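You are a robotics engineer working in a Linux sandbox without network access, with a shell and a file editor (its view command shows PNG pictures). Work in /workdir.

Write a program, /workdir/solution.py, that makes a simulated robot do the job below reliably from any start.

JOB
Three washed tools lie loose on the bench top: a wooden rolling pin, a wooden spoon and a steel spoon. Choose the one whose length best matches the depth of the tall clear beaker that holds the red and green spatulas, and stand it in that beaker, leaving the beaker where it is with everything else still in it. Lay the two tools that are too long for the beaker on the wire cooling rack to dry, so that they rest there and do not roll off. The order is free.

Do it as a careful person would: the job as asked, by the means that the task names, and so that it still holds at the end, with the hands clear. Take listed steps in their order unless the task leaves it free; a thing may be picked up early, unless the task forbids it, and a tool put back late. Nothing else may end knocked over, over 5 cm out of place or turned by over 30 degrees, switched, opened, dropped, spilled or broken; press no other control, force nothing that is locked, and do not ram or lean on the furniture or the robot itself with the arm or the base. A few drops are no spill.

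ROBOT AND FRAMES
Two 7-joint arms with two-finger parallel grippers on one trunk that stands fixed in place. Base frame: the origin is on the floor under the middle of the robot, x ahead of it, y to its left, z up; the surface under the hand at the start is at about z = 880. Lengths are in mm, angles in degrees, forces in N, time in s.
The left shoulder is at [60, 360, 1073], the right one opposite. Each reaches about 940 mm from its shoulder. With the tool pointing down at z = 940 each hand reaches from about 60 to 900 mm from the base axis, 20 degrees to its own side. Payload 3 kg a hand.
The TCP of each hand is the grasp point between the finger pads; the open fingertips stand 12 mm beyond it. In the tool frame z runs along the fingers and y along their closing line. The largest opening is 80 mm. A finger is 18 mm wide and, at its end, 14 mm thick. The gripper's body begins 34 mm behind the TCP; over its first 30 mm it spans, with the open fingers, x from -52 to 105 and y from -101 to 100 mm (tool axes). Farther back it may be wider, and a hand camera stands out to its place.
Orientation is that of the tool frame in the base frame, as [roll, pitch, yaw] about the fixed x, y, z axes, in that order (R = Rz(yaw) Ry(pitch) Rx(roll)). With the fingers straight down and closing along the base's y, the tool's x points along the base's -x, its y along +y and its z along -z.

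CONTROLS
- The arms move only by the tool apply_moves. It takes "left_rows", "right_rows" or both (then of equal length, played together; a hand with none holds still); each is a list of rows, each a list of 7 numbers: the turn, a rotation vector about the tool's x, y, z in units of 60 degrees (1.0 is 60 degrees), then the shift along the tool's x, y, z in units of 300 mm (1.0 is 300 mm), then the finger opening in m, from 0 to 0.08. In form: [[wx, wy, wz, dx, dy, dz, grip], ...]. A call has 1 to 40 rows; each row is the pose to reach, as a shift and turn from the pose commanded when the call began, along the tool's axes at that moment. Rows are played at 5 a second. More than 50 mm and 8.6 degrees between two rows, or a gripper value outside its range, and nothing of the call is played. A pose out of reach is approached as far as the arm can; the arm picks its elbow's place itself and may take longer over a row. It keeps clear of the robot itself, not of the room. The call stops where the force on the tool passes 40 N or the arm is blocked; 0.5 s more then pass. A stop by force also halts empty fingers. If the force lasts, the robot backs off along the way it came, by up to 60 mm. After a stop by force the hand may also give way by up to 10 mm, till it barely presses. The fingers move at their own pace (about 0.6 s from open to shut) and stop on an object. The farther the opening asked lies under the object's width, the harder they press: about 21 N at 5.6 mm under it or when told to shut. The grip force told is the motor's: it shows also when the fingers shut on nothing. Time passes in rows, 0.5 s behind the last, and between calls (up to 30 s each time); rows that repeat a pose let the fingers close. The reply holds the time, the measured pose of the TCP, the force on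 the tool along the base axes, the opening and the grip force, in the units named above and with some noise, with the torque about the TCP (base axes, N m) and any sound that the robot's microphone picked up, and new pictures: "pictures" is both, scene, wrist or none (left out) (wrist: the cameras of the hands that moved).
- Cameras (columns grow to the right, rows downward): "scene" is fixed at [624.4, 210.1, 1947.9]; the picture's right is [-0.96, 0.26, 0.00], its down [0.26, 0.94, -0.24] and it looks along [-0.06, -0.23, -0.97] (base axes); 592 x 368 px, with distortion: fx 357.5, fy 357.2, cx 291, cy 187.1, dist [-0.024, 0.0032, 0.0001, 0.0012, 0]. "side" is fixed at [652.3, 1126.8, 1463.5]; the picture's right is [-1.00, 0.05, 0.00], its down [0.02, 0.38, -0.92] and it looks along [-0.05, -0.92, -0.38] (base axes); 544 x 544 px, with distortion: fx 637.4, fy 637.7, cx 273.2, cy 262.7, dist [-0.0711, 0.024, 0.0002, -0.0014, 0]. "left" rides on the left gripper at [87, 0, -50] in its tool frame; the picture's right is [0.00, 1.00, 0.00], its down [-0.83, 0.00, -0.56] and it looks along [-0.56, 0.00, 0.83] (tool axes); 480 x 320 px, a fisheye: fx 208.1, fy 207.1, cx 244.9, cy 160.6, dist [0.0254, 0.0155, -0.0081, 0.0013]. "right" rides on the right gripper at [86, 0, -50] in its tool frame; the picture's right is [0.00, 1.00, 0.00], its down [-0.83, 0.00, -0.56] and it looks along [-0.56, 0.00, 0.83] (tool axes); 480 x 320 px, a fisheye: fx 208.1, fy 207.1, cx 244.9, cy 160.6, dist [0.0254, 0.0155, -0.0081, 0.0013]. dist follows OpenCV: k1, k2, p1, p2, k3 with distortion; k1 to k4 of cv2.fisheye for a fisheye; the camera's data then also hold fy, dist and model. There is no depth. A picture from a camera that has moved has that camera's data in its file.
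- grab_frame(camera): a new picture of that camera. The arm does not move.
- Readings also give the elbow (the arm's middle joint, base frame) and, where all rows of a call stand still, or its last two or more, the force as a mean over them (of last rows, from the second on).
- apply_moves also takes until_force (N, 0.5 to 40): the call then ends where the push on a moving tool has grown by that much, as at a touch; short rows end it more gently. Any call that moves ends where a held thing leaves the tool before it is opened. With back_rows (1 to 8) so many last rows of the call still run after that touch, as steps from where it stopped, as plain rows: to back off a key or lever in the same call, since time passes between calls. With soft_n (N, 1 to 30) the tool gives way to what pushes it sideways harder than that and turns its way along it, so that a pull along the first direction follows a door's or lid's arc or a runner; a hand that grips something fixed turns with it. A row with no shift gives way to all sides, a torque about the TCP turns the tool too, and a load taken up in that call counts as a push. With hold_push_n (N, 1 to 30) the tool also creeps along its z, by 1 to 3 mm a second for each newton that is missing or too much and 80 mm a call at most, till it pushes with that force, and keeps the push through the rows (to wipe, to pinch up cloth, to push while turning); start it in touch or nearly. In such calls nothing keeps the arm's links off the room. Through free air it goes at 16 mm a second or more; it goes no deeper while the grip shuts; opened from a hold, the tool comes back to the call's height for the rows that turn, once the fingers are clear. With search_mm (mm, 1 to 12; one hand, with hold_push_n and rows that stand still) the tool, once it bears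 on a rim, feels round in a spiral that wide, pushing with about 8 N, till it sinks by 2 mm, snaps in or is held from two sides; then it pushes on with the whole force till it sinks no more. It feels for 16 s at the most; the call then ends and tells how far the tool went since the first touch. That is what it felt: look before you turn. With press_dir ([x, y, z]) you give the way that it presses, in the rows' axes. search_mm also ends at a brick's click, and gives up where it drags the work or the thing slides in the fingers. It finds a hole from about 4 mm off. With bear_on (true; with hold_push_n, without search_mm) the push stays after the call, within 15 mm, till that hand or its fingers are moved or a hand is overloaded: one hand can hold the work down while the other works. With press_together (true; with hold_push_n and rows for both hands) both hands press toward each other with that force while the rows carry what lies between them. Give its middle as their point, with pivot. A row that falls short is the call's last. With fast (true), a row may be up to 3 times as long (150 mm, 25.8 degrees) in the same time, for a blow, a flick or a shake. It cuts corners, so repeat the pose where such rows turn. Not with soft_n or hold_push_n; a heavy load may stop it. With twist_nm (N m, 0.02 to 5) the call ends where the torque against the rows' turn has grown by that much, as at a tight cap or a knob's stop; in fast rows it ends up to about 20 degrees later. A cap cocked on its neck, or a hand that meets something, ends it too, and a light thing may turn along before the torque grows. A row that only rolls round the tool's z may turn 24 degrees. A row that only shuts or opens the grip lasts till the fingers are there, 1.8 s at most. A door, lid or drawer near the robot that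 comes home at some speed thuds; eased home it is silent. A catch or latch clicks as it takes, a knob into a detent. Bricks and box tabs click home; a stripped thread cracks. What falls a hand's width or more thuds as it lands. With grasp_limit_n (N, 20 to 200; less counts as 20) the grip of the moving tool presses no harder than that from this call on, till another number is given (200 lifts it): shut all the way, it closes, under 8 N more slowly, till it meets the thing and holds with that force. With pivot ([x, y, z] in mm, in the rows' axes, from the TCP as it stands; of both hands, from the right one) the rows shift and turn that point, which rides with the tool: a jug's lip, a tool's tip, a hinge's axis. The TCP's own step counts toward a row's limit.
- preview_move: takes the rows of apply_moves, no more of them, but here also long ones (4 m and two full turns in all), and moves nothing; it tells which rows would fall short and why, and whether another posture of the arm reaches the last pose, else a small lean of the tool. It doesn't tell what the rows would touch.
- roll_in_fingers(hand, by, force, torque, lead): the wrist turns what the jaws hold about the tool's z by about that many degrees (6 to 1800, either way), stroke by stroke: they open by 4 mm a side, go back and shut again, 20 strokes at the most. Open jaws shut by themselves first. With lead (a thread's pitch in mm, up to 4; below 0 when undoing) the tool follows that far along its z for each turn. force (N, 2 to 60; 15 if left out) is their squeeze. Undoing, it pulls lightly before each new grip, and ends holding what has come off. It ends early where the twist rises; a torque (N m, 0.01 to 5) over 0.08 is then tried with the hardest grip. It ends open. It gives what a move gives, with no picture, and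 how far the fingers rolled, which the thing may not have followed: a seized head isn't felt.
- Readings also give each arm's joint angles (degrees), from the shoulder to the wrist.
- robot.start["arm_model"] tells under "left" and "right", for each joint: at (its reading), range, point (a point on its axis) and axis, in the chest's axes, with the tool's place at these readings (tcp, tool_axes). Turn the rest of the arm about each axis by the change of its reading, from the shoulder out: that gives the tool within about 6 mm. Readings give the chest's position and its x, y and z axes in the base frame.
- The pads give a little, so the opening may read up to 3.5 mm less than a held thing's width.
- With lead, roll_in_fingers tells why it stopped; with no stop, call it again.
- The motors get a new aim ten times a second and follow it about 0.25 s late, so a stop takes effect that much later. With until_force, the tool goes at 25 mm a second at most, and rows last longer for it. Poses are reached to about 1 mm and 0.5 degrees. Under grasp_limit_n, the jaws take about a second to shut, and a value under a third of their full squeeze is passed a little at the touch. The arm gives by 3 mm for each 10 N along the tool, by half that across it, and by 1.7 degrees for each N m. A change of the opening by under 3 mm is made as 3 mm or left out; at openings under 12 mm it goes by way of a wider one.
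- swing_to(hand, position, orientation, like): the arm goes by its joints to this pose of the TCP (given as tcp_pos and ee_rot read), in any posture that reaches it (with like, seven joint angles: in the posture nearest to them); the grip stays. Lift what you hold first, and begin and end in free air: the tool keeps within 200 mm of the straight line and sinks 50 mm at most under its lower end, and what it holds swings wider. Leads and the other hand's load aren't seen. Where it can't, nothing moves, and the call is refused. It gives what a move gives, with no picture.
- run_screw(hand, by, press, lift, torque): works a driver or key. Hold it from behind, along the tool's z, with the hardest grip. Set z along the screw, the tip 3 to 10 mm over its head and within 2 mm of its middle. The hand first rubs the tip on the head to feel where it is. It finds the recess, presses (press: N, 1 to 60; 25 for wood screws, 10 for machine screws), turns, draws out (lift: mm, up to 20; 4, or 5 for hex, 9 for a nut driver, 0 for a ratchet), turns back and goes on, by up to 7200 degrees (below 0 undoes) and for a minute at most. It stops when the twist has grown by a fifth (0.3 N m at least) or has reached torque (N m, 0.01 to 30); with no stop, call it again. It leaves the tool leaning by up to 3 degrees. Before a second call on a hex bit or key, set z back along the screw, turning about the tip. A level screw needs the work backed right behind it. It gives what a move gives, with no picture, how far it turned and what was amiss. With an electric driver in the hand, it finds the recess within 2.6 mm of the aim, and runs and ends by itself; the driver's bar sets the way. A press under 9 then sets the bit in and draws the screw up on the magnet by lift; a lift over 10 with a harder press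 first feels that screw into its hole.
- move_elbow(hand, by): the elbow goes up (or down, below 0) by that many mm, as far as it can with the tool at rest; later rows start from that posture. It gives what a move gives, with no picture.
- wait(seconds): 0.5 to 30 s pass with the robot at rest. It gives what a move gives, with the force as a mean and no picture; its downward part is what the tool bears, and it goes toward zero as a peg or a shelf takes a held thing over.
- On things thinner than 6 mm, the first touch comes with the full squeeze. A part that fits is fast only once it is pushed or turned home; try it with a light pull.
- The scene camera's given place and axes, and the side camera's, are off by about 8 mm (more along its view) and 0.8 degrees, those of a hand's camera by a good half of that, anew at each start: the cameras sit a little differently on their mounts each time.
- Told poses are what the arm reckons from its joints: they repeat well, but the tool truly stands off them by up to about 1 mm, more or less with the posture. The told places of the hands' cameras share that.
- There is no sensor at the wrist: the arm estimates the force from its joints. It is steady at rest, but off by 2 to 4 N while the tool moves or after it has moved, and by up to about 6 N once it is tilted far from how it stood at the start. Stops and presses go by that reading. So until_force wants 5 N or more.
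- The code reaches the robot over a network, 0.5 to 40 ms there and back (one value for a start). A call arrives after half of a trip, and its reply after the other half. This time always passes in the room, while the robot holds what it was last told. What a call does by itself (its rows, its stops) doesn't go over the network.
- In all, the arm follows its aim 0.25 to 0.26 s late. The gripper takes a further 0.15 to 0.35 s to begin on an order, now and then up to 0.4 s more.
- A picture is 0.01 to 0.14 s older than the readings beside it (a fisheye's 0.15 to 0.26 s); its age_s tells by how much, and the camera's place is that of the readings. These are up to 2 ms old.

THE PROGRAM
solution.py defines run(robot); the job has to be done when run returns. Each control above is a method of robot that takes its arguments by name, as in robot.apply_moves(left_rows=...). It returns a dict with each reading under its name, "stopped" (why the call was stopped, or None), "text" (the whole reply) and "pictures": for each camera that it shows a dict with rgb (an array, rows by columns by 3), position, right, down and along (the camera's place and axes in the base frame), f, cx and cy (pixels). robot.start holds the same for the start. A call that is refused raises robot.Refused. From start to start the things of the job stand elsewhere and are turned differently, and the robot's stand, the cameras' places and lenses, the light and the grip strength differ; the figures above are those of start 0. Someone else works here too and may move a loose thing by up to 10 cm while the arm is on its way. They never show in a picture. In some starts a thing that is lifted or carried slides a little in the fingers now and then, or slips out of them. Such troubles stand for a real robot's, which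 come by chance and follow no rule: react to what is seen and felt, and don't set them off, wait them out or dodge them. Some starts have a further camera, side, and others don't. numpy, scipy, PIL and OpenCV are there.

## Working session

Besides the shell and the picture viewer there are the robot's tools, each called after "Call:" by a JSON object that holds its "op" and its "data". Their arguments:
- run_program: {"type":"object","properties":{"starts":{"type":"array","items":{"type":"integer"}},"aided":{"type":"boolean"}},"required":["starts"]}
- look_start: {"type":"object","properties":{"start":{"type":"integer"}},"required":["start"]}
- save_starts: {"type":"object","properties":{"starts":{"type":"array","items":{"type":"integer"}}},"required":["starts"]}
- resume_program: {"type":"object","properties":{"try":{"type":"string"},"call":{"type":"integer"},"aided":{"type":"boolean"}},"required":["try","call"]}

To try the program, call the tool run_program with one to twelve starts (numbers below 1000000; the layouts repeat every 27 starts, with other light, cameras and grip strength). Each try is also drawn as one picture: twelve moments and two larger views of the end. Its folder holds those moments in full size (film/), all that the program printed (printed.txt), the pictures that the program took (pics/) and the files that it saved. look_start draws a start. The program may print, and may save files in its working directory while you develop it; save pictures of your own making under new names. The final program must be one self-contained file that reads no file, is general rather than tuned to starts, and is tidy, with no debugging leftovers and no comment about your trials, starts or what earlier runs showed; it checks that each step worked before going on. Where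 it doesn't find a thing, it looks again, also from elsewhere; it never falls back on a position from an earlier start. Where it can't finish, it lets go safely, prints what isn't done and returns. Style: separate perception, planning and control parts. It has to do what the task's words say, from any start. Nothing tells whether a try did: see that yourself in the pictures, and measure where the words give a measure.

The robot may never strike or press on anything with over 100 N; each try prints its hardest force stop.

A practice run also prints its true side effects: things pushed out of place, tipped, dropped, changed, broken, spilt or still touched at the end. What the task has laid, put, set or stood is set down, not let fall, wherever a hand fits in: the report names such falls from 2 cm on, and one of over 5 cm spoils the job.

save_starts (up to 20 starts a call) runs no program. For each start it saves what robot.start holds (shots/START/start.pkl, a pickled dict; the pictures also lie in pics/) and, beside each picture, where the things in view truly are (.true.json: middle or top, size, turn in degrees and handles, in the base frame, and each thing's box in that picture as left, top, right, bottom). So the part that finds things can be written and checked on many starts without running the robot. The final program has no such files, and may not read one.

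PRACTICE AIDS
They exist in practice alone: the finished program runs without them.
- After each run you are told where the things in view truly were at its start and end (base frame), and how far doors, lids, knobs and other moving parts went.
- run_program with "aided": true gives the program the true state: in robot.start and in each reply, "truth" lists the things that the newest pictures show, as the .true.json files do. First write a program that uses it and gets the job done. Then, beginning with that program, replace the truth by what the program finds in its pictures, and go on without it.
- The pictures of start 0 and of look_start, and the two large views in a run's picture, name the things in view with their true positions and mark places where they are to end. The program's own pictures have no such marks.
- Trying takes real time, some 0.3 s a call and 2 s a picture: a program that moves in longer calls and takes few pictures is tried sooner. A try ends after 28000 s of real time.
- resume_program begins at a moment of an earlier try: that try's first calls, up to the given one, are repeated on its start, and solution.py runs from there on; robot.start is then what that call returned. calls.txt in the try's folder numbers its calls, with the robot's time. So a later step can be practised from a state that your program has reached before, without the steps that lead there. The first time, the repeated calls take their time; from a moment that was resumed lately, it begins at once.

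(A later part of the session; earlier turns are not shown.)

```bash
cd /workdir; sed -n 1,420p src/d_control.py
```

```text
# --------------------------------------------------------------------------------------------
# Control
# --------------------------------------------------------------------------------------------


class Arm:
    """Moves one hand along poses; readings holds the robot's latest reply for both hands."""

    ROWS_PER_CALL, PREVIEW_ROWS = 20, 40

    def __init__(self, robot, side, readings):
        self.robot, self.side, self.readings = robot, side, readings
        self.opening, self.posture = 80.0, None
        self.pose = self._measured(0.0)

    @property
    def at(self):
        return np.array(self.readings[self.side + "_tcp_pos"], dtype=float)

    @property
    def axes(self):
        angles = self.readings[self.side + "_ee_rot"]
        return Rotation.from_euler("xyz", angles, degrees=True).as_matrix()

    @property
    def width(self):
        return float(self.readings[self.side + "_width"])

    @property
    def joints(self):
        return list(self.readings[self.side + "_joint angles"])

    @property
    def holding(self):
        return self.opening == 0 and self.width >= 1.0

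    def check_hold(self):
        if not self.holding:
            raise Setback(f"it slipped out of the {self.side} hand")

    def _measured(self, near_az):
        turn = Rotation.from_matrix(self.axes @ np.diag([-1.0, 1.0, -1.0]))
        az, roll, pitch = turn.as_euler("ZXY", degrees=True)
        return Pose(self.at, near_az + wrap(az - near_az), -pitch, roll)

    def _steps(self, waypoints, step, turn):
        return [pose for a, b in zip((self.pose, *waypoints), waypoints)
                for pose in a.steps_to(b, step, turn)]

    def _rows(self, poses):
        at, axes = self.at, self.axes
        rows = []
        for pose in poses:
            turn = Rotation.from_matrix(axes.T @ pose.axes).as_rotvec(degrees=True)
            shift = axes.T @ (pose.at - at)
            rows.append([float(v) for v in (*turn / 60, *shift / 300, self.opening / 1000)])
        return {self.side + "_rows": rows}

    def _miss(self, pose):
        turn = Rotation.from_matrix(self.axes.T @ pose.axes).magnitude()
        return np.linalg.norm(pose.at - self.at) + 150.0 * turn

    def can_reach(self, *waypoints):
        steps = self._steps(waypoints, 250.0, 45.0)
        try:
            reply = self.robot.preview_move(**self._rows(steps[-self.PREVIEW_ROWS:]))
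        except self.robot.Refused:
            return False
        return "every row is in reach" in reply["text"]

    def try_move(self, *waypoints, step=40.0, turn=7.5, **stops):
        """Follows the waypoints and returns why it stopped short, or None."""
        steps = self._steps(waypoints, step, turn)
        steps.append(steps[-1])
        while steps:
            part, steps = steps[:self.ROWS_PER_CALL], steps[self.ROWS_PER_CALL:]
            self.readings.update(self.robot.apply_moves(**self._rows(part), **stops))
            self.pose = self._measured(min([self.pose] + part, key=self._miss).az)
            if self.readings["stopped"] or self._miss(part[-1]) > 15.0:
                return self.readings["stopped"] or f"the {self.side} hand fell short"
        self.pose = waypoints[-1]
        return None

    def move(self, *waypoints, **options):
        stopped = self.try_move(*waypoints, **options)
        if stopped:
            raise Setback(stopped)

    def feel(self, *waypoints, step=3.0, force=7.0, turn=7.5):
        """Moves gently and returns whether the hand, or what it holds, touched something.

        The force reading jumps when the arm reverses, so a light touch needs a run-up the same way.
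        """
        stopped = self.try_move(*waypoints, step=step, turn=turn, until_force=force)
        if stopped and "force" not in stopped:
            raise Setback(stopped)
        return bool(stopped)

    def swing(self, pose, joints):
        """Goes through free air to a pose, in the posture that is nearest to these joint angles."""
        with warnings.catch_warnings():
            warnings.simplefilter("ignore")  # a level hand has many sets of angles; any will do
            angles = Rotation.from_matrix(pose.axes).as_euler("xyz", degrees=True)
        self.readings.update(self.robot.swing_to(hand=self.side, position=pose.at.tolist(),
                                                 orientation=angles.tolist(), like=joints))
        self.pose = self._measured(pose.az)
        if self.readings["stopped"]:
            raise Setback(self.readings["stopped"])

    def go_home(self, pose):
        """Goes to a pose high in the air, in the posture that the arm first had there."""
        stopped = self.try_move(pose)
        self.posture = self.posture or self.joints
        strayed = np.abs(np.subtract(self.posture, self.joints)).max() > 12.0
        if (stopped or strayed) and self.at[2] > BENCH_Z + 150.0:
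            with contextlib.suppress(self.robot.Refused):
                self.swing(pose, self.posture)

    def grip(self, opening):
        """Sets the opening and waits for the fingers."""
        self.opening = opening
        rows = [[0.0] * 6 + [opening / 1000]] * 4
        self.readings.update(self.robot.apply_moves(**{self.side + "_rows": rows}))


class Job:
    """Does the task tool by tool, and looks at the bench again after every step."""

    ROUNDS, PATIENCE = 30, 9
    RISES = (0.0, 9.0, 0.0, -9.0)

    def __init__(self, robot):
        self.troubles = (Setback, robot.Refused)
        self.scene = Scene()
        self.eyes = Eyes(robot, self.scene)
        readings = dict(robot.start)
        self.left, self.right = Arm(robot, "left", readings), Arm(robot, "right", readings)
        self.taken = set()
        self.bench_before, self.beaker_before = [], []
        self.short = self.grasp = None
        self.standing = self.maybe_standing = False
        self.tries, self.empty_grips = Counter(), Counter()
        self.patience = self.PATIENCE

    def run(self):
        """Goes on till all is done, or till many rounds in a row got no tool into a hand."""
        for _ in range(self.ROUNDS):
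            self.patience -= 1
            try:
                if self.left.holding or self.right.holding:
                    raise Setback("a hand is not free yet")
                self.look_round()
                if not self.waiting():
                    return
                self.work_on(self.next_tool())
            except self.troubles as trouble:
                print(f"Setback: {trouble}")
            self.clear_hands()
            if self.patience <= 0:
                return

    def waiting(self):
        """The tools that are not known to be in their places."""
        return [tool for tool in TOOLS
                if not (self.standing if tool is self.short else self.is_on_rack(tool))]

    def is_on_rack(self, tool):
        place = self.scene.tools.get(tool)
        return (place is not None and (tool in self.taken or self.eyes.is_clear(tool))
                and lies_safely(tool, place, self.scene.rack))

    def next_tool(self):
        seen = [tool for tool in self.waiting() if tool in self.scene.tools]
        if not seen:
            raise self.unseen("a tool")
        return min(seen, key=lambda tool: self.tries[tool] // 3 + is_cramped(tool, self.scene))

    def unseen(self, thing):
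        """The setback of a search that found nothing; a few of those end the job."""
        self.patience -= 2
        self.eyes.widen_search()
        return Setback(f"{thing} is nowhere in view")

    def work_on(self, tool):
        """The short tool is laid on the open bench first if it cannot be taken for a handover."""
        grasp = self.pick(tool, [None, bench_layings] if tool is self.short else [rack_layings])
        if grasp.layings_of:
            self.shift(grasp)
        else:
            self.stand_in_beaker(grasp)

    # Looking

    def look_from(self, arm, pose):
        arm.move(pose)
        return self.eyes.look(arm)

    def look_round(self):
        if not self.scene.trays:
            self.eyes.trays([self.look_from(self.left, pose)
                             for pose in rest_poses(self.scene)[:2]])
        if not self.short:
            self.find_beaker()
            self.short = tool_for(self.scene.beaker)
        if self.maybe_standing:
            self.look_into_beaker()
        self.survey()

    def survey(self):
        """Finds the rack and the tools; a spoon that has slipped away is sought by what changed."""
        wanted = [tool for tool in TOOLS if not (tool is self.short and self.standing)]
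        views = self.overlook(wanted)
        if self.short in self.taken.intersection(wanted) and not self.eyes.is_clear(self.short):
            self.eyes.dropped(self.short, views, self.bench_before)
        else:
            self.bench_before = views

    def overlook(self, wanted):
        """Looks over the bench, from more places while the rack or a tool is not seen clearly."""
        self.scene.tools.clear()
        self.right.opening = 80.0
        first, *others = survey_poses(self.scene)
        self.left.go_home(rest_poses(self.scene)[0])
        self.right.go_home(first)
        views = [self.eyes.look(self.left), self.eyes.look(self.right)]
        for pose in others:
            self.right.try_move(pose)
            views.append(self.eyes.look(self.right))
            if self.eyes.rack(views) and self.eyes.tools(views, wanted):
                return views
        if not self.scene.rack:
            raise self.unseen("the rack")
        self.eyes.tools(views, wanted)
        return views

    def sight_beaker(self):
        """Finds the beaker from afar and measures it from above; returns those pictures."""
        guesses = []
        for pose in rest_poses(self.scene):
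            guesses.append(self.eyes.spot_beaker(self.look_from(self.left, pose)))
            if guesses[-1].score >= self.eyes.CLEAR_BEAKER:
                break
        for guess in sorted(guesses, key=lambda guess: -guess.score):
            views = [self.look_from(self.left, pose) for pose in beaker_views(guess)[:2]]
            if self.eyes.measure_beaker(views, guess):
                return views
        raise self.unseen("the beaker")

    def find_beaker(self):
        views = self.sight_beaker()
        poses = beaker_views(self.scene.beaker)
        self.beaker_before = [(pose, self.look_from(self.left, pose)) for pose in poses[2:]]
        self.left.move(poses[1])
        views += [view for _, view in self.beaker_before]
        self.eyes.measure_beaker(views, self.scene.beaker)

    def look_into_beaker(self):
        """Compares the beaker with how it looked at first, to tell whether the tool is in it."""
        arm, above = self.left, beaker_views(self.scene.beaker)[1]
        arm.opening = 80.0
        arm.move(above)
        self.standing = any(self.eyes.newcomer(before, self.look_from(arm, pose))
                            for pose, before in self.beaker_before)
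        self.maybe_standing = False
        arm.move(above)

    # Taking and laying with the right hand

    def reachable_grasp(self, tool, purposes):
        """The best grasp in reach, for the first purpose that has one; others after many tries."""
        rise = self.RISES[self.empty_grips[tool] % len(self.RISES)]
        for layings_of in purposes:
            options = varied(grasp for grasp in grasps(tool, self.scene, layings_of, rise)
                             if grasp.room > 0.0)
            worn = self.tries[tool] // 4
            for grasp in options[worn:14] + options[:worn]:
                there = (approach_pose(grasp), grasp.pose)
                if self.right.can_reach(*there) and (not layings_of or any(
                        self.right.can_reach(*there, goal)
                        for goal in layings_of(grasp, self.scene)[:10])):
                    return grasp
        self.eyes.doubt(tool)
        raise Setback(f"no grasp on the {tool.name} is in reach")

    def aim(self, tool, purposes):
        """Brings the open fingers over a tool, following it if it moves; returns the grasp."""
        arm, moved, slack = self.right, math.inf, 15.0
        for attempt in range(6):
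            grasp = self.reachable_grasp(tool, purposes)
            purposes = purposes[purposes.index(grasp.layings_of):]
            arm.opening = grasp.opening
            if moved > 20.0 or abs(grasp.pose.az - arm.pose.az) > 60.0:
                moved = self.inspect(grasp)
                continue
            arm.move(hover_pose(grasp), step=30.0)
            moved = self.eyes.track(tool, self.eyes.look(arm), slack)
            if moved < 4.0 + attempt:
                return grasp.following(self.scene.tools[tool])
            arm.move(arm.pose.backed(70.0))
            moved, slack = math.inf, slack + 35.0
        raise Setback(f"the {tool.name} does not keep still")

    def inspect(self, grasp):
        """Looks at a tool from close by and returns how far it is from where it seemed to be."""
        for pose in filter(self.right.can_reach, inspection_poses(grasp)):
            self.right.try_move(pose)
            view = self.eyes.look(self.right)
            moved = self.eyes.track(grasp.tool, view)
            if moved < math.inf:
                self.eyes.neighbours(grasp.tool, view)
                return moved
        self.eyes.doubt(grasp.tool)
        raise Setback(f"the {grasp.tool.name} is not where it seemed to be")

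    def pick(self, tool, purposes):
        self.tries[tool] += 1
        arm, grasp = self.right, self.aim(tool, purposes)
        arm.move(grasp.pose.backed(tool.top + 16.0), step=20.0)
        if arm.feel(grasp.pose.backed(6.0), step=5.0, force=10.0):
            self.empty_grips[tool] += 1
            raise Setback(f"the fingers met something over the {tool.name}")
        arm.feel(grasp.pose, step=1.5)
        arm.grip(0.0)
        if not tool.grip_widths[0] <= arm.width <= tool.grip_widths[1]:
            self.empty_grips[tool] += 1
            arm.grip(grasp.opening)
            raise Setback(f"the fingers did not shut on the {tool.name}")
        self.taken.add(tool)
        self.patience = self.PATIENCE
        self.grasp = replace(grasp, pose=arm.pose)
        return self.grasp

    def carry(self, grasp, goals):
        """Takes the held tool to just above the first goal that is in reach, and returns that."""
        arm = self.right
        for goal in goals[:25]:
            if not arm.can_reach(goal):
                continue
            for route in carry_routes(grasp, arm.pose, goal, self.scene)[:6]:
                if arm.can_reach(*route, goal):
                    self.follow(grasp, route)
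                    return goal
        raise Setback(f"no place for the {grasp.tool.name} is in reach")

    def follow(self, grasp, route):
        """Carries the tool along a route; if it sinks in the fingers or drags, it is set down."""
        arm, width = self.right, self.right.width
        for pose in route:
            rising = pose.at[2] > arm.at[2] + 1.0 and level_distance(pose.at, arm.at) < 3.0
            dragging = arm.feel(pose, step=12.0, turn=5.0, force=25.0 if rising else 12.0)
            arm.check_hold()
            if dragging or arm.width < width - 1.5:
                arm.feel(arm.pose.moved(-40.0 * UP), step=2.0)
                arm.grip(grasp.release_opening)
                raise Setback(f"the {grasp.tool.name} no longer sat well in the fingers")

    def set_down(self, arm, z, opening):
        """Lowers a hand till what it holds is borne, at about this height, and lets go."""
        if not (arm.feel(arm.pose.raised_to(z + 5.0), force=14.0)
                or arm.feel(arm.pose.raised_to(z - 14.0), step=2.0)):
            raise Setback("nothing bore the tool where it was to lie")
        arm.move(arm.pose.moved(0.7 * UP))
        arm.grip(opening)

    def shift(self, grasp):
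        """Lays the held tool in the best of its layings."""
        goal = self.carry(grasp, grasp.layings_of(grasp, self.scene))
        self.set_down(self.right, goal.at[2], grasp.release_opening)

    # Standing a tool in the beaker

    def stand_in_beaker(self, grasp):
        self.hand_over(grasp)
        if not self.eyes.beaker_in_place(self.look_from(self.left,
                                                        beaker_views(self.scene.beaker)[1])):
            self.sight_beaker()
        self.lower_into_beaker(grasp.tool)

    def hand_over(self, grasp):
        """Turns the tool upright and passes it to the left hand, which takes its handle's end."""
        left, right = self.left, self.right
        giver = giving_pose(grasp, self.scene)
        right.move(right.pose.raised_to(BENCH_Z + 90.0), step=15.0)
        right.move(Pose(at_height(giver.at, BENCH_Z + 180.0), giver.az), step=30.0)
        right.swing(giver, GIVING_POSTURE)
        right.move(giver)
        taker = taking_pose(grasp.handle_end(giver))
        left.opening = 44.0
        left.move(taker.backed(130.0).moved(30.0 * UP))
        for _ in range(3):
            view = self.look_from(left, taker.backed(55.0))
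            right.check_hold()
            frame = Pose(right.at, 0.0)
            upright = self.eyes.upright(view, grasp.tool, frame, grasp.offset[0], True)
            taker = taking_pose(upright.top) if upright else taker
            left.move(taker.backed(35.0), taker, step=10.0)
            left.grip(0.0)
            if left.holding and left.width < 7.0:
                break
            left.grip(44.0)
        else:
            raise Setback("the left hand did not get hold of the handle")
        right.grip(30.0)
        right.move(giver.backed(40.0), step=10.0)
        right.move(giver.backed(110.0).moved(60.0 * UP))
        left.check_hold()

    def lower_into_beaker(self, tool):
        """Feels the hanging tool down to the beaker's floor, past the spatulas, and lets go."""
        arm, beaker, hang = self.left, self.scene.beaker, tool.length - HANDOVER_GRIP
        above = beaker_path(beaker, hang)[0]
        self.maybe_standing = True
        arm.move(arm.pose.raised_to(above.at[2]), above, step=20.0)
        for aside in (0.0, 7.0, 14.0, -4.0):
            arm.check_hold()
            frame = replace(arm.pose, tilt=arm.pose.tilt - HANDOVER_TILT)
            upright = self.eyes.upright(self.eyes.look(arm), tool, frame,
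                                        HANDOVER_GRIP - tool.length / 2, False)
```

```bash
cd /workdir; sed -n 420,500p src/d_control.py; cat dev/log.py; cat dev/peek.py; cat dev/tr.sh; cat dev/rep.py; ls runs | tail -30
```

```text
                                        HANDOVER_GRIP - tool.length / 2, False)
            lean = (upright.facing, righting_roll(upright, frame.az, hang)) if upright else ()
            first, *way = beaker_path(beaker, hang, *lean, aside=aside)
            arm.move(first, first.moved(-12.0 * UP), step=6.0)
            arm.feel(*way, step=4.0)
            if arm.at[2] < way[-1].at[2] + 15.0:
                arm.check_hold()
                arm.grip(14.0)
                return
            arm.move(*[pose for pose in way[::-1] if pose.at[2] > arm.at[2]], above, step=10.0)
        raise Setback(f"the {tool.name} does not go down in the beaker")

    # Letting go

    def clear_hands(self):
        """Sets down whatever a hand still holds, and takes both hands out of the way."""
        left, right = self.left, self.right
        steps = [self.withdraw_left, self.put_back, self.withdraw_right]
        if left.holding and right.holding:
            left.grip(44.0)
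        elif left.holding:
            steps = [self.withdraw_right, self.lay_from_left, self.withdraw_left]
        for step in steps:
            try:
                step()
            except self.troubles as trouble:
                print(f"Setback: {trouble}")

    def withdraw_left(self):
        arm, rest = self.left, rest_poses(self.scene)[0]
        if np.linalg.norm(arm.at - rest.at) > 20.0:
            arm.move(arm.pose.backed(60.0).moved(10.0 * UP), step=10.0)
            arm.opening = arm.opening if arm.holding else 80.0
            arm.move(arm.pose.raised_to(max(arm.at[2], BENCH_Z + 300.0)), rest)

    def withdraw_right(self):
        arm = self.right
        if arm.at[2] < BENCH_Z + 150.0:
            arm.move(arm.pose.backed(70.0), step=10.0)
            arm.move(arm.pose.raised_to(BENCH_Z + 200.0))
        arm.move(parking_pose(self.scene))

    def put_back(self):
        """Lays what the right hand holds where it was taken or, failing that, where it is."""
        arm, grasp = self.right, self.grasp
        if not arm.holding:
            return
        with contextlib.suppress(Setback):
            arm.move(replace(arm.pose, tilt=grasp.level_tilt))
            self.carry(grasp, [grasp.pose])
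        self.set_down(arm, grasp.pose.at[2], grasp.release_opening)

    def lay_from_left(self):
        """Lays the tool that hangs from the left hand on the open bench."""
        arm = self.left
        arm.move(arm.pose.raised_to(max(arm.at[2], BENCH_Z + 370.0)), step=15.0)
        for pose in left_layings(self.short, self.scene):
            way = (replace(pose, tilt=HANDOVER_TILT).raised_to(BENCH_Z + 370.0),
                   pose.moved(200.0 * UP), pose.moved(115.0 * UP))
            if arm.can_reach(*way, pose):
                arm.move(*way, step=25.0)
                self.maybe_standing = False
                self.set_down(arm, pose.at[2], 30.0)
                return


def run(robot):
    job = Job(robot)
    job.run()
    for tool in job.waiting():
        print(f"Not done: the {tool.name} is not known to be in its place.")


import pickle, sys, time as _time
LOG=[]; TRUTH={}; TRACE=open('trace.txt','w')
_KEY={ROLLING_PIN:'rolling pin',WOODEN_SPOON:'wooden spoon',STEEL_SPOON:'spoon'}
_T=[0.0]
def _say(*a): print(_T[0],*a,file=TRACE,flush=True)
def _caller(skip):
    f=sys._getframe(2)
    while f.f_code.co_name in skip or f.f_code.co_name.startswith('<'): f=f.f_back
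    return f
def _r(v,n=0): return np.round(v,n).astype(int if n==0 else float).tolist()
def _err(name,p,period=360):
    t=TRUTH.get(name)
    if not t: return ''
    c=t.get('centre',t.get('top')); l=Place(np.array([*c[:2],880.]),t['yaw']).local(p.at)
    return 'err %s'%_r([l[0],l[1],wrap(p.yaw-t['yaw'],period)],1)
def _pl(p): return '%s yaw %.0f p %.0f s %.2f'%(_r(p.at),p.yaw,p.pitch,p.score)
_tm=Arm.try_move
def _try_move(s,*w,**k):
    r=_tm(s,*w,**k); d=s.readings; p=w[-1]; _T[0]=d['time_s']; f=_caller(('move','feel','look_from'))
    _say('M',f.f_code.co_name,s.side[0],_r(p.at),round(p.az),round(p.tilt),round(p.roll),'e',_r(s.at-p.at),'q',_r(s.joints),'F',_r(d[s.side+'_ft_force']),'w',s.width,r or '')
    if r and 'as much as was asked' not in r: r='%s %s %s'%(d['time_s'],f.f_code.co_name,r.split('; the comm')[0].split('): ')[-1][:60])
    return r
Arm.try_move=_try_move
_sw=Arm.swing
def _swing(s,p,j):
    _sw(s,p,j); _T[0]=s.readings['time_s']; _say('S',s.side[0],_r(s.at),_r(s.joints),'w',s.width)
Arm.swing=_swing
_gr=Arm.grip
def _grip(s,o):
    _gr(s,o); _T[0]=s.readings['time_s']; _say('G',s.side[0],o,'w',s.width)
Arm.grip=_grip
_cr=Arm.can_reach
def _can(s,*w):
    r=_cr(s,*w)
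    if not r: _say('X',_caller(()).f_code.co_name,s.side[0],_r(w[-1].at),round(w[-1].az),round(w[-1].tilt),round(w[-1].roll))
    return r
Arm.can_reach=_can
class _Rob:
    def __init__(s,r): s._r=r
    def __getattr__(s,n): return getattr(s._r,n)
    def grab_frame(s,**k):
        r=s._r.grab_frame(**k); s.last=r
        for t in r.get('truth') or []: TRUTH[t['name']]=t
        return r
_lk=Eyes.look
def _look(s,arm):
    v=_lk(s,arm); r=s.robot.last; f=_caller(('look_from',))
    LOG.append(dict(cam=arm.side,tag=f.f_code.co_name.replace('overlook','survey'),line=f.f_lineno,pic={k:x for k,x in r['pictures'][arm.side].items() if k!='rgb'},T=dict(TRUTH),seen={t['name'] for t in r.get('truth') or []},at=arm.at,axes=arm.axes,width=arm.width,t=_T[0],pose=(arm.pose.at,arm.pose.az,arm.pose.tilt,arm.pose.roll),mount=s.mounts[arm.side]))
    pickle.dump(LOG,open('log.pkl','wb')); _say('L',len(LOG)-1,arm.side[0],f.f_code.co_name)
    return v
Eyes.look=_look
def _wrap(name,show):
    old=getattr(Eyes,name)
    def new(s,*a):
        t=_time.process_time(); r=old(s,*a); _say('E',name,show(s,r,*a),'cpu %.1f'%(_time.process_time()-t)); return r
    setattr(Eyes,name,new)
def _bk(s):
    b=s.scene.beaker
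    if not b: return ''
    t=TRUTH.get('tool beaker')
    return '%s r %.1f az %.1f s %.2f %s'%(_r(b.rim,1),b.radius,b.az,b.score,'err %s'%_r(b.rim[:2]-t['centre'][:2],1) if t else '')
_wrap('trays',lambda s,r,*a:'edge %.0f'%s.scene.left_edge)
_wrap('rack',lambda s,r,*a:'%s %s'%(r,s.scene.rack and _pl(s.scene.rack)+' '+_err('rack',s.scene.rack,180)))
_wrap('tools',lambda s,r,*a:'%s '%r+' | '.join('%s %s %s'%(t.name[:3],_pl(p),_err(_KEY[t],p,t.period)) for t,p in s.scene.tools.items()))
_wrap('dropped',lambda s,r,t,*a:t in s.scene.tools and '%s %s T %s'%(_pl(s.scene.tools[t]),_err(_KEY[t],s.scene.tools[t]),TRUTH and [TRUTH['spoon'][k] for k in('centre','yaw','tilt')]))
_wrap('track',lambda s,r,t,*v:'%s moved %.1f %s %s'%(t.name[:3],r,_pl(s.scene.tools[t]),_err(_KEY[t],s.scene.tools[t],t.period)))
_wrap('spot_beaker',lambda s,r,*a:'%s az %.0f s %.2f'%(_r(r.rim),r.az,r.score))
for _n in('measure_beaker','beaker_in_place'): _wrap(_n,lambda s,r,*a:'%s %s'%(r,_bk(s)))
_wrap('upright',lambda s,r,v,t,f,*a:r and 'top %s tip %s facing %d s %.2f'%(_r(r.top-f.at,1),_r(r.tip-f.at,1),r.facing,r.score))
_wrap('newcomer',lambda s,r,b,a:'%s %.2f'%(r,newcomer_rate(b,a,s.scene.beaker)))
_run=run
def run(robot):
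    _run(_Rob(robot)); print('time',_T[0])


_fl=Job.follow
def _peek(s,g):
    r=s.eyes.robot.grab_frame(camera='right'); a=s.right
    for t in r.get('truth') or []:
        if t['name']==_KEY[g.tool]: _say('PEEK',t['name'],_r(Place(a.at,a.pose.az).local(np.array(t['centre'])),1),'yaw %.0f'%wrap(t['yaw']-a.pose.az,180),'tilt',t.get('tilt'),'gf',a.readings['right_gripper_force'],'w',a.width)
def _follow(s,g,route):
    fe=s.right.feel
    def feel(*w,**k):
        r=fe(*w,**k); _peek(s,g); return r
    s.right.feel=feel
    try: _fl(s,g,route)
    finally: del s.right.feel
Job.follow=_follow
# usage: tr.sh run t0 t1 [width]
awk -v a=$2 -v b=$3 '$1>=a && $1<=b' /workdir/runs/$1/trace.txt | sed 's/, /,/g; s/stopped in row//; s/the force on the tool changed by as much.*/TOUCH/; s/ cpu.*//' | { if [ -z "$Q" ]; then sed 's/ q \[[^]]*\]//'; else cat; fi; } | cut -c1-${4:-200}
import sys,glob,pickle,re,numpy as np
for d in sorted(glob.glob('/workdir/runs/%s_*'%sys.argv[1]),key=lambda d:int(d.split('start')[1])):
    T=open(d+'/trace.txt').read().splitlines(); out=[]
    for l in T:
        w=l.split()
        if w[1]=='M' and w[2]=='set_down' and 'asked' in l:
            e=re.search(r' e \[.*?(-?\d+)\]',l).group(1); out.append('dn%s'%e)
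        if w[1]=='M' and w[2] in('lower_into_beaker','pick') and 'asked' in l: out.append(w[2][:3]+re.search(r' e \[.*?(-?\d+)\]',l).group(1))
        if w[1]=='E' and w[2]=='newcomer': out.append('new'+w[4])
        if w[1]=='E' and w[2]=='upright': out.append('up'+(w[-3] if w[3]!='None' else 'None'))
        if w[1]=='E' and w[2]=='spot_beaker': out.append('spot'+w[-3])
        if w[1]=='E' and w[2]=='measure_beaker': out.append('bk'+l.split(' az ')[-1].split(' cpu')[0].replace(' s ','/').replace(' err ','').replace(' ',''))
        if w[1]=='E' and w[2]=='tools' and w[3]=='False': out.append('T?')
        if w[1]=='E' and w[2]=='rack' and w[3]=='False': out.append('R?')
        if w[1]=='E' and w[2]=='rack_moved' and w[3]=='True': out.append('RACKMOVED')
        if w[1]=='E' and w[2]=='track' and float(w[5])>=5: out.append('%s~%s'%(w[3],w[5]))
        if w[1]=='G' and w[3]=='0.0': out.append('G%s%s'%(w[2],w[5]))
    print(d.split('start')[1],' '.join(out),'X%d'%sum(l.split()[1]=='X' for l in T))
019_start46
019_start48
019_start49
019_start50
019_start51
019_start52
020_start54
020_start55
020_start56
020_start57
020_start58
020_start59
020_start60
020_start61
020_start62
020_start63
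020_start64
020_start65
021_start36
021_start51
021_start57
021_start59
021_start62
021_start63
022_start12
022_start23
022_start45
022_start51
022_start59
022_start62
```

```bash
cd /workdir; cat src/b4_eyes.py; cat src/b3_beaker.py
```

```text
class Eyes:
    """Takes pictures with the hands' cameras and keeps the scene up to date with them."""

    CLEAR_WOOD, CLEAR_STEEL, CLEAR_BEAKER = 0.6, 0.56, 0.55
    SEEN_TOOL, SEEN_DROPPED, SEEN_CLOSE, SEEN_RAISED, SEEN_RACK = 0.45, 0.35, 0.4, 0.3, 0.18
    SEEN_BEAKER, SEEN_UPRIGHT, SEEN_NEWCOMER = 0.4, 0.35, 0.3

    def __init__(self, robot, scene):
        self.robot, self.scene = robot, scene
        self.mounts = {}
        self.doubted, self.lenience = [], 0.0

    def look(self, arm):
        picture = self.robot.grab_frame(camera=arm.side)["pictures"][arm.side]
        view = View(picture, (arm.at, arm.axes, arm.width))
        if arm.side not in self.mounts:
            self.mounts[arm.side] = mount_error(view)
        view.position += arm.axes @ self.mounts[arm.side]
        return view

    def _open_bench(self):
        return (170.0, self.scene.left_edge - 680.0), (1050.0, self.scene.left_edge + 40.0)

    def trays(self, views):
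        top = TopView(views, (150.0, -300.0), (1000.0, 1000.0), BENCH_Z + 4.0, 4.0)
        self.scene.trays = find_trays(top) or self.scene.trays

    def rack(self, views):
        """Finds the rack, where it was or anywhere else; returns whether it was seen."""
        top = TopView(views, *self._open_bench(), BENCH_Z + RACK_HEIGHT, 4.0)
        rack = find_rack(top, self.scene.trays)
        if self.scene.rack:
            rack = best_of([fit_rack(views, self.scene.rack, 10.0), rack])
        seen = rack.score >= self.SEEN_RACK - self.lenience
        if seen:
            self.scene.rack = rack
        return seen

    def is_clear(self, tool):
        place = self.scene.tools.get(tool)
        return bool(place) and place.score >= (self.CLEAR_WOOD if tool.wooden else self.CLEAR_STEEL)

    def tools(self, views, wanted):
        """Searches for those tools that are not clear yet; returns whether all are clear then."""
        tools = self.scene.tools
        for tool in sorted(wanted, key=lambda tool: -tool.length):
            if not self.is_clear(tool):
                places = tool_candidates(tool, views, *self._open_bench(), self.scene)
                place = self._likeliest(tool, places)
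                least = tools[tool].score if tool in tools else self.SEEN_TOOL - self.lenience
                if place.score >= least:
                    tools[tool] = place
        return all(self.is_clear(tool) for tool in wanted)

    def dropped(self, tool, views, earlier):
        """Searches for a spoon among what has changed since earlier views from the same poses."""
        others, edge = self.scene.other_tools(tool), self.scene.left_edge
        views = [view.since(old).without(others) for view, old in zip(views, earlier)]
        place = self._likeliest(tool, dropped_candidates(
            tool, views, (300.0, edge - 520.0), (980.0, edge + 80.0), self.scene))
        known = self.scene.tools.get(tool)
        if place.score >= (known.score - 0.1 if known else self.SEEN_DROPPED):
            self.scene.tools[tool] = place

    def _likeliest(self, tool, places):
        """The best of the places; one that is in doubt, or on the bench's edge, counts for less."""
        def doubts(place):
            return 2 * (place.at[0] < BENCH_FRONT) + sum(
                other is tool and level_distance(place.at, at) < 30.0 for other, at in self.doubted)

        return best_of(replace(place, score=place.score - 0.08 * doubts(place)) for place in places)

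    def doubt(self, tool):
        """Notes that the tool was not where it seemed to be, so that other places come first."""
        self.doubted.append((tool, self.scene.tools[tool].at))

    def widen_search(self):
        """Lets fainter findings count from now on, and those that were in doubt."""
        self.doubted, self.lenience = [], self.lenience + 0.05

    def track(self, tool, view, slack=15.0):
        """Finds a tool again from close by; returns how far it has moved, infinite if unseen.

        A shift along the tool counts only beyond the slack.
        """
        known = self.scene.tools[tool]
        raised = not tool.wooden and known.at[2] > BENCH_Z + 3.0
        place = fit_tool(tool, [view], known, 10.0)
        if place.score < (0.7 if tool.wooden else 0.5) and not raised:
            slid = best_of(fit_tool(tool, [view], replace(known, at=known.point(along)), 15.0)
                           for along in (-90, -60, -30, 0, 30, 60, 90))
            place = slid if slid.score > place.score + 0.05 else place
        if place.score < (self.SEEN_RAISED if raised else self.SEEN_CLOSE):
            return math.inf
        self.scene.tools[tool] = place = resting(tool, place, self.scene.bearers)
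        along, across, _ = known.local(place.at)
        return math.hypot(max(abs(along) - slack, 0.0), across) + abs(place.yaw - known.yaw)

    def neighbours(self, tool, view):
        """Sharpens the places of the tools that lie near one."""
        for other, known in self.scene.tools.items():
            if other is not tool and level_distance(known.at, self.scene.tools[tool].at) < 250.0:
                place = fit_tool(other, [view], known, 8.0)
                if place.score > (0.7 if other.wooden else 0.5):
                    self.scene.tools[other] = place

    def spot_beaker(self, view):
        """The thing in a picture that looks most like the beaker."""
        guess = beaker_guess([view], (450.0, -300.0), (1060.0, 800.0), self.scene.trays)
        return fit_beaker([view], guess, 0.0)

    def measure_beaker(self, views, guess):
        """Measures the beaker in close pictures; returns whether it was seen."""
        beaker = fit_beaker(views, guess, 12.0)
        if beaker.score >= self.SEEN_BEAKER:
            self.scene.beaker = beaker
        return beaker.score >= self.SEEN_BEAKER

    def beaker_in_place(self, view):
        rim, _, rate = fit_rim([view], self.scene.beaker, 0.0)
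        return rate >= 0.3 and level_distance(rim, self.scene.beaker.rim) < 10.0

    def upright(self, view, tool, frame, along, end_shown):
        upright = fit_upright(view, tool, frame, along, end_shown)
        return upright if upright.score >= self.SEEN_UPRIGHT else None

    def newcomer(self, before, after):
        return newcomer_rate(before, after, self.scene.beaker) >= self.SEEN_NEWCOMER


def beaker_guess(views, low, high, blocks):
    """Searches a patch for a ring of light with a red and a green handle rising from it."""
    rim_z, radius = BENCH_Z + BEAKER_HEIGHT, BEAKER_RADIUS
    top = TopView(views, low, high, rim_z - RIM_BAND / 2, 3.0)
    above = [TopView(views, low, high, rim_z + rise, top.step) for rise in (15, 35, 55, 70)]
    red, green = (np.mean([layer.merged(colour) for layer in above], axis=0)
                  for colour in ("red", "green"))
    glints = top.merged("glints")

    def beside(image, angle, distance):
        shift = -distance * heading(angle)[:2] / top.step
        return np.roll(image, shift.round().astype(int), axis=(0, 1))

    angles = np.arange(0.0, 360.0, 7.5)
    ring = np.mean([beside(glints, angle, radius) - 0.7 * beside(glints, angle, radius + 10)
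                    for angle in angles], axis=0).clip(0.0) * top.free_of(blocks, 30.0)
    red, green = (cv2.dilate(colour, np.ones((3, 3))) for colour in (red, green))
    rates = np.array([ring * beside(red, angle + 90, radius) * beside(green, angle - 90, radius)
                      for angle in angles]) ** (1 / 3)
    turn, row, column = np.unravel_index(np.argmax(rates), rates.shape)
    rim, az = at_height(top.points[row, column], rim_z), wrap(angles[turn], 180.0)
    tips = tuple(rim + radius * heading(angles[turn] + side) + 80.0 * UP for side in (90, -90))
    return Beaker(rim, radius, az, tips, rates.max())


def fit_rim(views, guess, free):
    """The middle and radius of the rim; its height and radius may vary by free."""
    circle = np.array([heading(angle) for angle in range(0, 360, 5)])

    def score(trials):
        points = trials[:, None, :3] + trials[:, None, 3:] * circle - RIM_BAND / 2 * UP
        return np.mean([view.sample(view.glints, points).mean(axis=1) for view in views], axis=0)

    fit, rate = best_fit(score, (*guess.rim, guess.radius), (10.0, 10.0, free, free / 4), 400)
    return fit[:3], fit[3], rate


def fit_handle(views, colour, rim, radius, tip):
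    """The tip of a spatula's handle that leans on the rim, and how well it was seen."""
    shares = np.linspace(0.15, 1.25, 23)[:, None]
    signs = np.where(shares[:, 0] < 1.0, 1.0, -1.0)

    def ends(trials):
        angles = np.radians(trials[:, :1] + trials[:, 1:2] * (0.0, 1.0))
        reach = radius - 6.0 + trials[:, 2:3] * (0.0, 1.0)
        return rim + np.stack([reach * np.cos(angles), reach * np.sin(angles),
                               trials[:, 3:4] * (0.0, 1.0)], axis=-1)

    def score(trials):
        line = ends(trials)
        points = line[:, :1] + shares * (line[:, 1:] - line[:, :1])
        return np.mean([view.sample(getattr(view, colour), points) @ signs for view in views],
                       axis=0) / (signs > 0).sum()

    fit, rate = best_fit(score, (bearing(tip - rim), 0.0, 10.0, 80.0), (25.0, 8.0, 10.0, 20.0))
    return ends(fit[None])[0, 1], rate


def fit_beaker(views, guess, free):
    rim, radius, rate = fit_rim(views, guess, free)
    (red, red_rate), (green, green_rate) = (
        fit_handle(views, colour, rim, radius, tip)
        for colour, tip in zip(("red", "green"), guess.handle_tips))
    az = wrap(bearing(red - green) - 90.0, 180.0)
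    return Beaker(rim, radius, az, (red, green), min(rate, red_rate, green_rate))


def fit_upright(view, tool, frame, along, end_shown):
    """A spoon that hangs bowl down from some fingers, seen edge-on.

    The frame stands at the fingers, with its z down the spoon and its y across the picture;
    along is where they are thought to hold it. With end_shown the handle rises free above them.
    """
    end = -tool.length / 2
    places = np.arange(end - 15.0, 0.0, 2.0) if end_shown else np.arange(along + 16.0, 28.0, 2.0)
    weights = np.where(places < end, -1.0, 1.0) / (places >= end).sum()
    _, across, down = frame.axes.T

    def line(trials, places, facing):
        slide, aside, slope = trials.T[..., None]
        arch = tool.section(places)[1] - tool.section(along)[1]
        return (frame.at + (aside + facing * arch + slope * (places - along))[..., None] * across
                + (places - along + slide)[..., None] * down)

    fits = []
    for facing in (-1, 1):
        spread = (16.0, 9.0, 0.2) if end_shown else (0.0, 2.0, 0.2)
        fit, rate = best_fit(lambda t: view.sample(view.dark_lines, line(t, places, facing))
                             @ weights, np.zeros(3), spread, 1200)
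        fits.append(Upright(*line(fit[None], np.array([end, -end]), facing)[0], facing, rate))
    return best_of(fits)


def newcomer_rate(before, after, beaker):
    """How clearly a new upright line shows in the beaker's upper part, in like pictures."""
    across = heading(bearing(beaker.rim - after.position) + 90)
    ends = np.array(list(itertools.product(np.arange(-50.0, 51.0, 1.5), repeat=2)))
    shares = np.linspace(0.0, 1.0, 20)
    aside = ends[:, :1] + shares * (ends[:, 1:] - ends[:, :1])
    points = beaker.rim + aside[..., None] * across + (55.0 * shares - 45.0)[:, None] * UP
    known = cv2.dilate(before.dark_lines, np.ones((3, 3)))
    fresh = after.sample(after.dark_lines, points) - before.sample(known, points)
    return float(fresh.mean(axis=1).max())
```

```bash
cd /workdir; sh dev/tr.sh 022_start59 255 300 220; echo; grep -n "PEEK rolling" runs/022_*/trace.txt | sed 's/runs\///; s/\/trace.txt:[0-9]*:/ /' | cut -c1-140 | head -90
```

```text
269.4 M inspect r [539,-497,1052] -2 -12 0 e [1,0,-1] F [-1,1,-1] w 80.0 
269.4 L 38 r inspect
269.4 E track rol moved 0.9 [574,-500,880] yaw -1 p 0 s 0.86 err [-3.1,0.5,0.5]
271.6 M aim r [525,-467,986] -1 -6 -22 e [0,1,-1] F [1,2,-1] w 80.0 
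271.6 L 39 r aim
271.6 E track rol moved 0.1 [574,-500,880] yaw -2 p 0 s 0.60 err [-2.6,0.6,0.5]
274.8 M pick r [575,-472,979] -2 0 -22 e [0,-1,0] F [0,1,-1] w 80.0 
278.1 M pick r [574,-496,918] -2 0 -22 e [0,0,0] F [1,1,0] w 80.0 
279.6 M pick r [574,-498,913] -2 0 -22 e [-1,0,0] F [0,2,0] w 80.0 
281.3 G r 0.0 w 55.5
284.4 M follow r [574,-498,945] -2 0 -22 e [0,0,1] F [1,1,0] w 0.0  4 (right hand): the held thing left the tool; the commanded pose is now the measured one
286.8 M withdraw_right r [575,-472,1010] -1 0 -22 e [0,0,0] F [-1,1,-1] w 0.0 
287.9 M withdraw_right r [575,-472,1080] -1 0 -22 e [0,0,1] F [1,2,-1] w 0.0 
290.0 M withdraw_right r [450,-317,1220] 0 -10 0 e [0,-1,0] F [1,1,0] w 0.0 
290.9 M go_home l [560,273,1270] 0 10 0 e [0,0,0] F [1,-1,0] w 80.0 
292.4 M go_home r [335,-227,1260] 0 -4 0 e [-1,0,-1] F [0,1,-1] w 79.6 
292.4 L 40 l overlook
292.4 L 41 r overlook
295.2 M overlook r [680,-227,1230] 0 2 0 e [0,2,0] F [1,2,-1] w 79.6 
295.2 L 42 r overlook
295.2 E rack True [870,-221,880] yaw 99 p 0 s 0.29 err [2.7,5.1,0.9]
295.2 E tools False woo [603,-233,880] yaw 270 p 0 s 0.94 err [-0.3,-2.1,1.1] | ste [263,-452,880] yaw 275 p 0 s 0.47 err [72.4,-961.1,-38.3]

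022_start12 237.2 PEEK rolling pin [4.1, -0.4, 1.5] yaw -0 tilt 1 gf 40.4 w 55.2
022_start12 243.7 PEEK rolling pin [3.8, -0.4, 2.0] yaw 1 tilt 1 gf 40.6 w 55.2
022_start12 245.6 PEEK rolling pin [4.3, 0.2, 1.8] yaw -0 tilt 0 gf 41.2 w 55.2
022_start12 247.4 PEEK rolling pin [4.0, 0.3, 2.2] yaw -0 tilt 0 gf 41.2 w 55.2
022_start12 261.4 PEEK rolling pin [4.6, 0.2, 1.9] yaw 0 tilt 0 gf 40.7 w 55.2
022_start23 154.2 PEEK rolling pin [2.5, 2.1, -5.3] yaw 1 tilt 0 gf 26.0 w 55.7
022_start23 157.1 PEEK rolling pin [1.7, 4.7, -12.6] yaw 1 tilt 5 gf 26.0 w 55.1
022_start23 158.2 PEEK rolling pin [1.7, 4.7, -12.6] yaw 1 tilt 5 gf 26.2 w 55.1
022_start23 207.1 PEEK rolling pin [2.5, 1.8, -5.5] yaw 1 tilt 1 gf 26.0 w 55.7
022_start23 208.4 PEEK rolling pin [1.8, 1.7, -5.0] yaw 1 tilt 1 gf 25.7 w 55.7
022_start45 317.2 PEEK rolling pin [2.9, 0.4, 0.7] yaw -0 tilt 0 gf 39.9 w 55.1
022_start45 319.6 PEEK rolling pin [3.1, 0.1, 0.7] yaw 0 tilt 0 gf 40.1 w 55.1
022_start45 321.4 PEEK rolling pin [3.1, 0.3, 0.8] yaw 0 tilt 0 gf 39.6 w 55.1
022_start45 330.4 PEEK rolling pin [3.0, 0.0, 0.7] yaw 0 tilt 1 gf 40.3 w 55.1
022_start51 248.2 PEEK rolling pin [2.3, -0.2, 0.3] yaw -0 tilt 0 gf 29.8 w 55.2
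022_start51 251.2 PEEK rolling pin [2.5, -0.6, 0.6] yaw -0 tilt 0 gf 30.0 w 55.2
022_start51 253.0 PEEK rolling pin [2.2, -0.3, 0.5] yaw -0 tilt 0 gf 30.2 w 55.2
022_start51 256.5 PEEK rolling pin [2.1, -0.1, 0.6] yaw -0 tilt 0 gf 30.1 w 55.2
022_start51 270.4 PEEK rolling pin [1.2, -0.2, -0.5] yaw 0 tilt 0 gf 29.4 w 55.2
022_start62 182.3 PEEK rolling pin [2.4, 0.3, 1.4] yaw -1 tilt 0 gf 27.4 w 55.2
022_start62 186.4 PEEK rolling pin [3.2, 0.2, 1.1] yaw 0 tilt 0 gf 28.5 w 55.2
022_start62 187.3 PEEK rolling pin [2.6, 0.7, 1.4] yaw 0 tilt 0 gf 28.0 w 55.2
022_start62 188.7 PEEK rolling pin [2.5, 0.6, 1.0] yaw -1 tilt 0 gf 27.5 w 55.2
022_start62 189.6 PEEK rolling pin [2.2, 0.2, 1.2] yaw -1 tilt 0 gf 28.4 w 55.2
022_start62 192.0 PEEK rolling pin [2.8, -0.3, 1.2] yaw 0 tilt 0 gf 27.5 w 55.2
022_start62 193.9 PEEK rolling pin [3.1, 0.3, 0.7] yaw -0 tilt 1 gf 28.0 w 55.2
022_start62 195.2 PEEK rolling pin [2.2, 0.2, 0.9] yaw -0 tilt 1 gf 28.0 w 55.2
022_start62 209.6 PEEK rolling pin [2.5, 0.1, 1.4] yaw -0 tilt 14 gf 27.4 w 55.2
```

```bash
cd /workdir; ls runs/022_start59 runs/022_start59/film; cat runs/022_start59/printed.txt | head -30; cat runs/022_start23/printed.txt | head -20; grep -h "Setback" runs/0{1[0-9],2*}_*/printed.txt | sed 's/[0-9.]* //' | sort | uniq -c | sort -rn | head -30
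```

```text
runs/022_start59:
calls.txt
film
film.png
log.pkl
pics
printed.txt
solution.py
trace.txt

runs/022_start59/film:
00_0s.png
01_41s.png
02_84s.png
03_126s.png
04_178s.png
05_266s.png
06_455s.png
07_646s.png
08_866s.png
09_1034s.png
10_1239s.png
11_1435s.png
Setback: the steel spoon is not where it seemed to be
Setback: 284.4 follow the held thing left the tool
Setback: the rolling pin does not keep still
Setback: the rolling pin does not keep still
Setback: the steel spoon is not where it seemed to be
Setback: the steel spoon is not where it seemed to be
Setback: the rolling pin does not keep still
Setback: the rolling pin does not keep still
Setback: no grasp on the rolling pin is in reach
Setback: a tool is nowhere in view
Not done: the steel spoon is not known to be in its place.
Not done: the rolling pin is not known to be in its place.
time 1435.0
Setback: the rolling pin no longer sat well in the fingers
Setback: 210.3 follow the held thing left the tool
Setback: no grasp on the rolling pin is in reach
Setback: no grasp on the rolling pin is in reach
Setback: no grasp on the rolling pin is in reach
Setback: the rolling pin does not keep still
Setback: no grasp on the rolling pin is in reach
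Setback: no grasp on the rolling pin is in reach
Setback: the rolling pin does not keep still
Setback: no grasp on the rolling pin is in reach
Setback: no grasp on the rolling pin is in reach
Setback: no grasp on the rolling pin is in reach
Not done: the rolling pin is not known to be in its place.
time 1291.8
     92 Setback:no grasp on the steel spoon is in reach
     27 Setback:the wooden spoon does not keep still
     25 Setback:the steel spoon is not where it seemed to be
     12 Setback:row 1 steps farther than a row can; nothing moved
     10 Setback:a tool is nowhere in view
      9 Setback:the rolling pin does not keep still
      9 Setback:no grasp on the rolling pin is in reach
      7 Setback:no grasp on the wooden spoon is in reach
      6 Setback:the fingers did not shut on the steel spoon
      5 Setback:the wooden spoon is not where it seemed to be
      4 Setback:test: no lowering
      3 Setback:the steel spoon does not keep still
      3 Setback:the beaker is nowhere in view
      2 Setback:stopped (right hand): the held thing left the tool; the commanded pose is now the measured one
      1 Setback:the rolling pin no longer sat well in the fingers
      1 Setback:test drop at [662, -29, 1192]
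      1 Setback:test drop at [647, 22, 1189]
      1 Setback:test drop at [636, -63, 1188]
      1 Setback:test drop at [629, -17, 1185]
      1 Setback:test drop at [628, 84, 1184]
      1 Setback:test drop at [627, 36, 1182]
      1 Setback:test drop at [626, -32, 1184]
      1 Setback:test drop at [624, -103, 1186]
      1 Setback:test drop at [605, -20, 1183]
      1 Setback:test drop at [605, -119, 1191]
      1 Setback:test drop at [595, 28, 1184]
      1 Setback:test drop at [592, -61, 1183]
      1 Setback:test drop at [584, 11, 1174]
      1 Setback:test drop at [584, -41, 1174]
      1 Setback:test drop at [583, 14, 1174]
```

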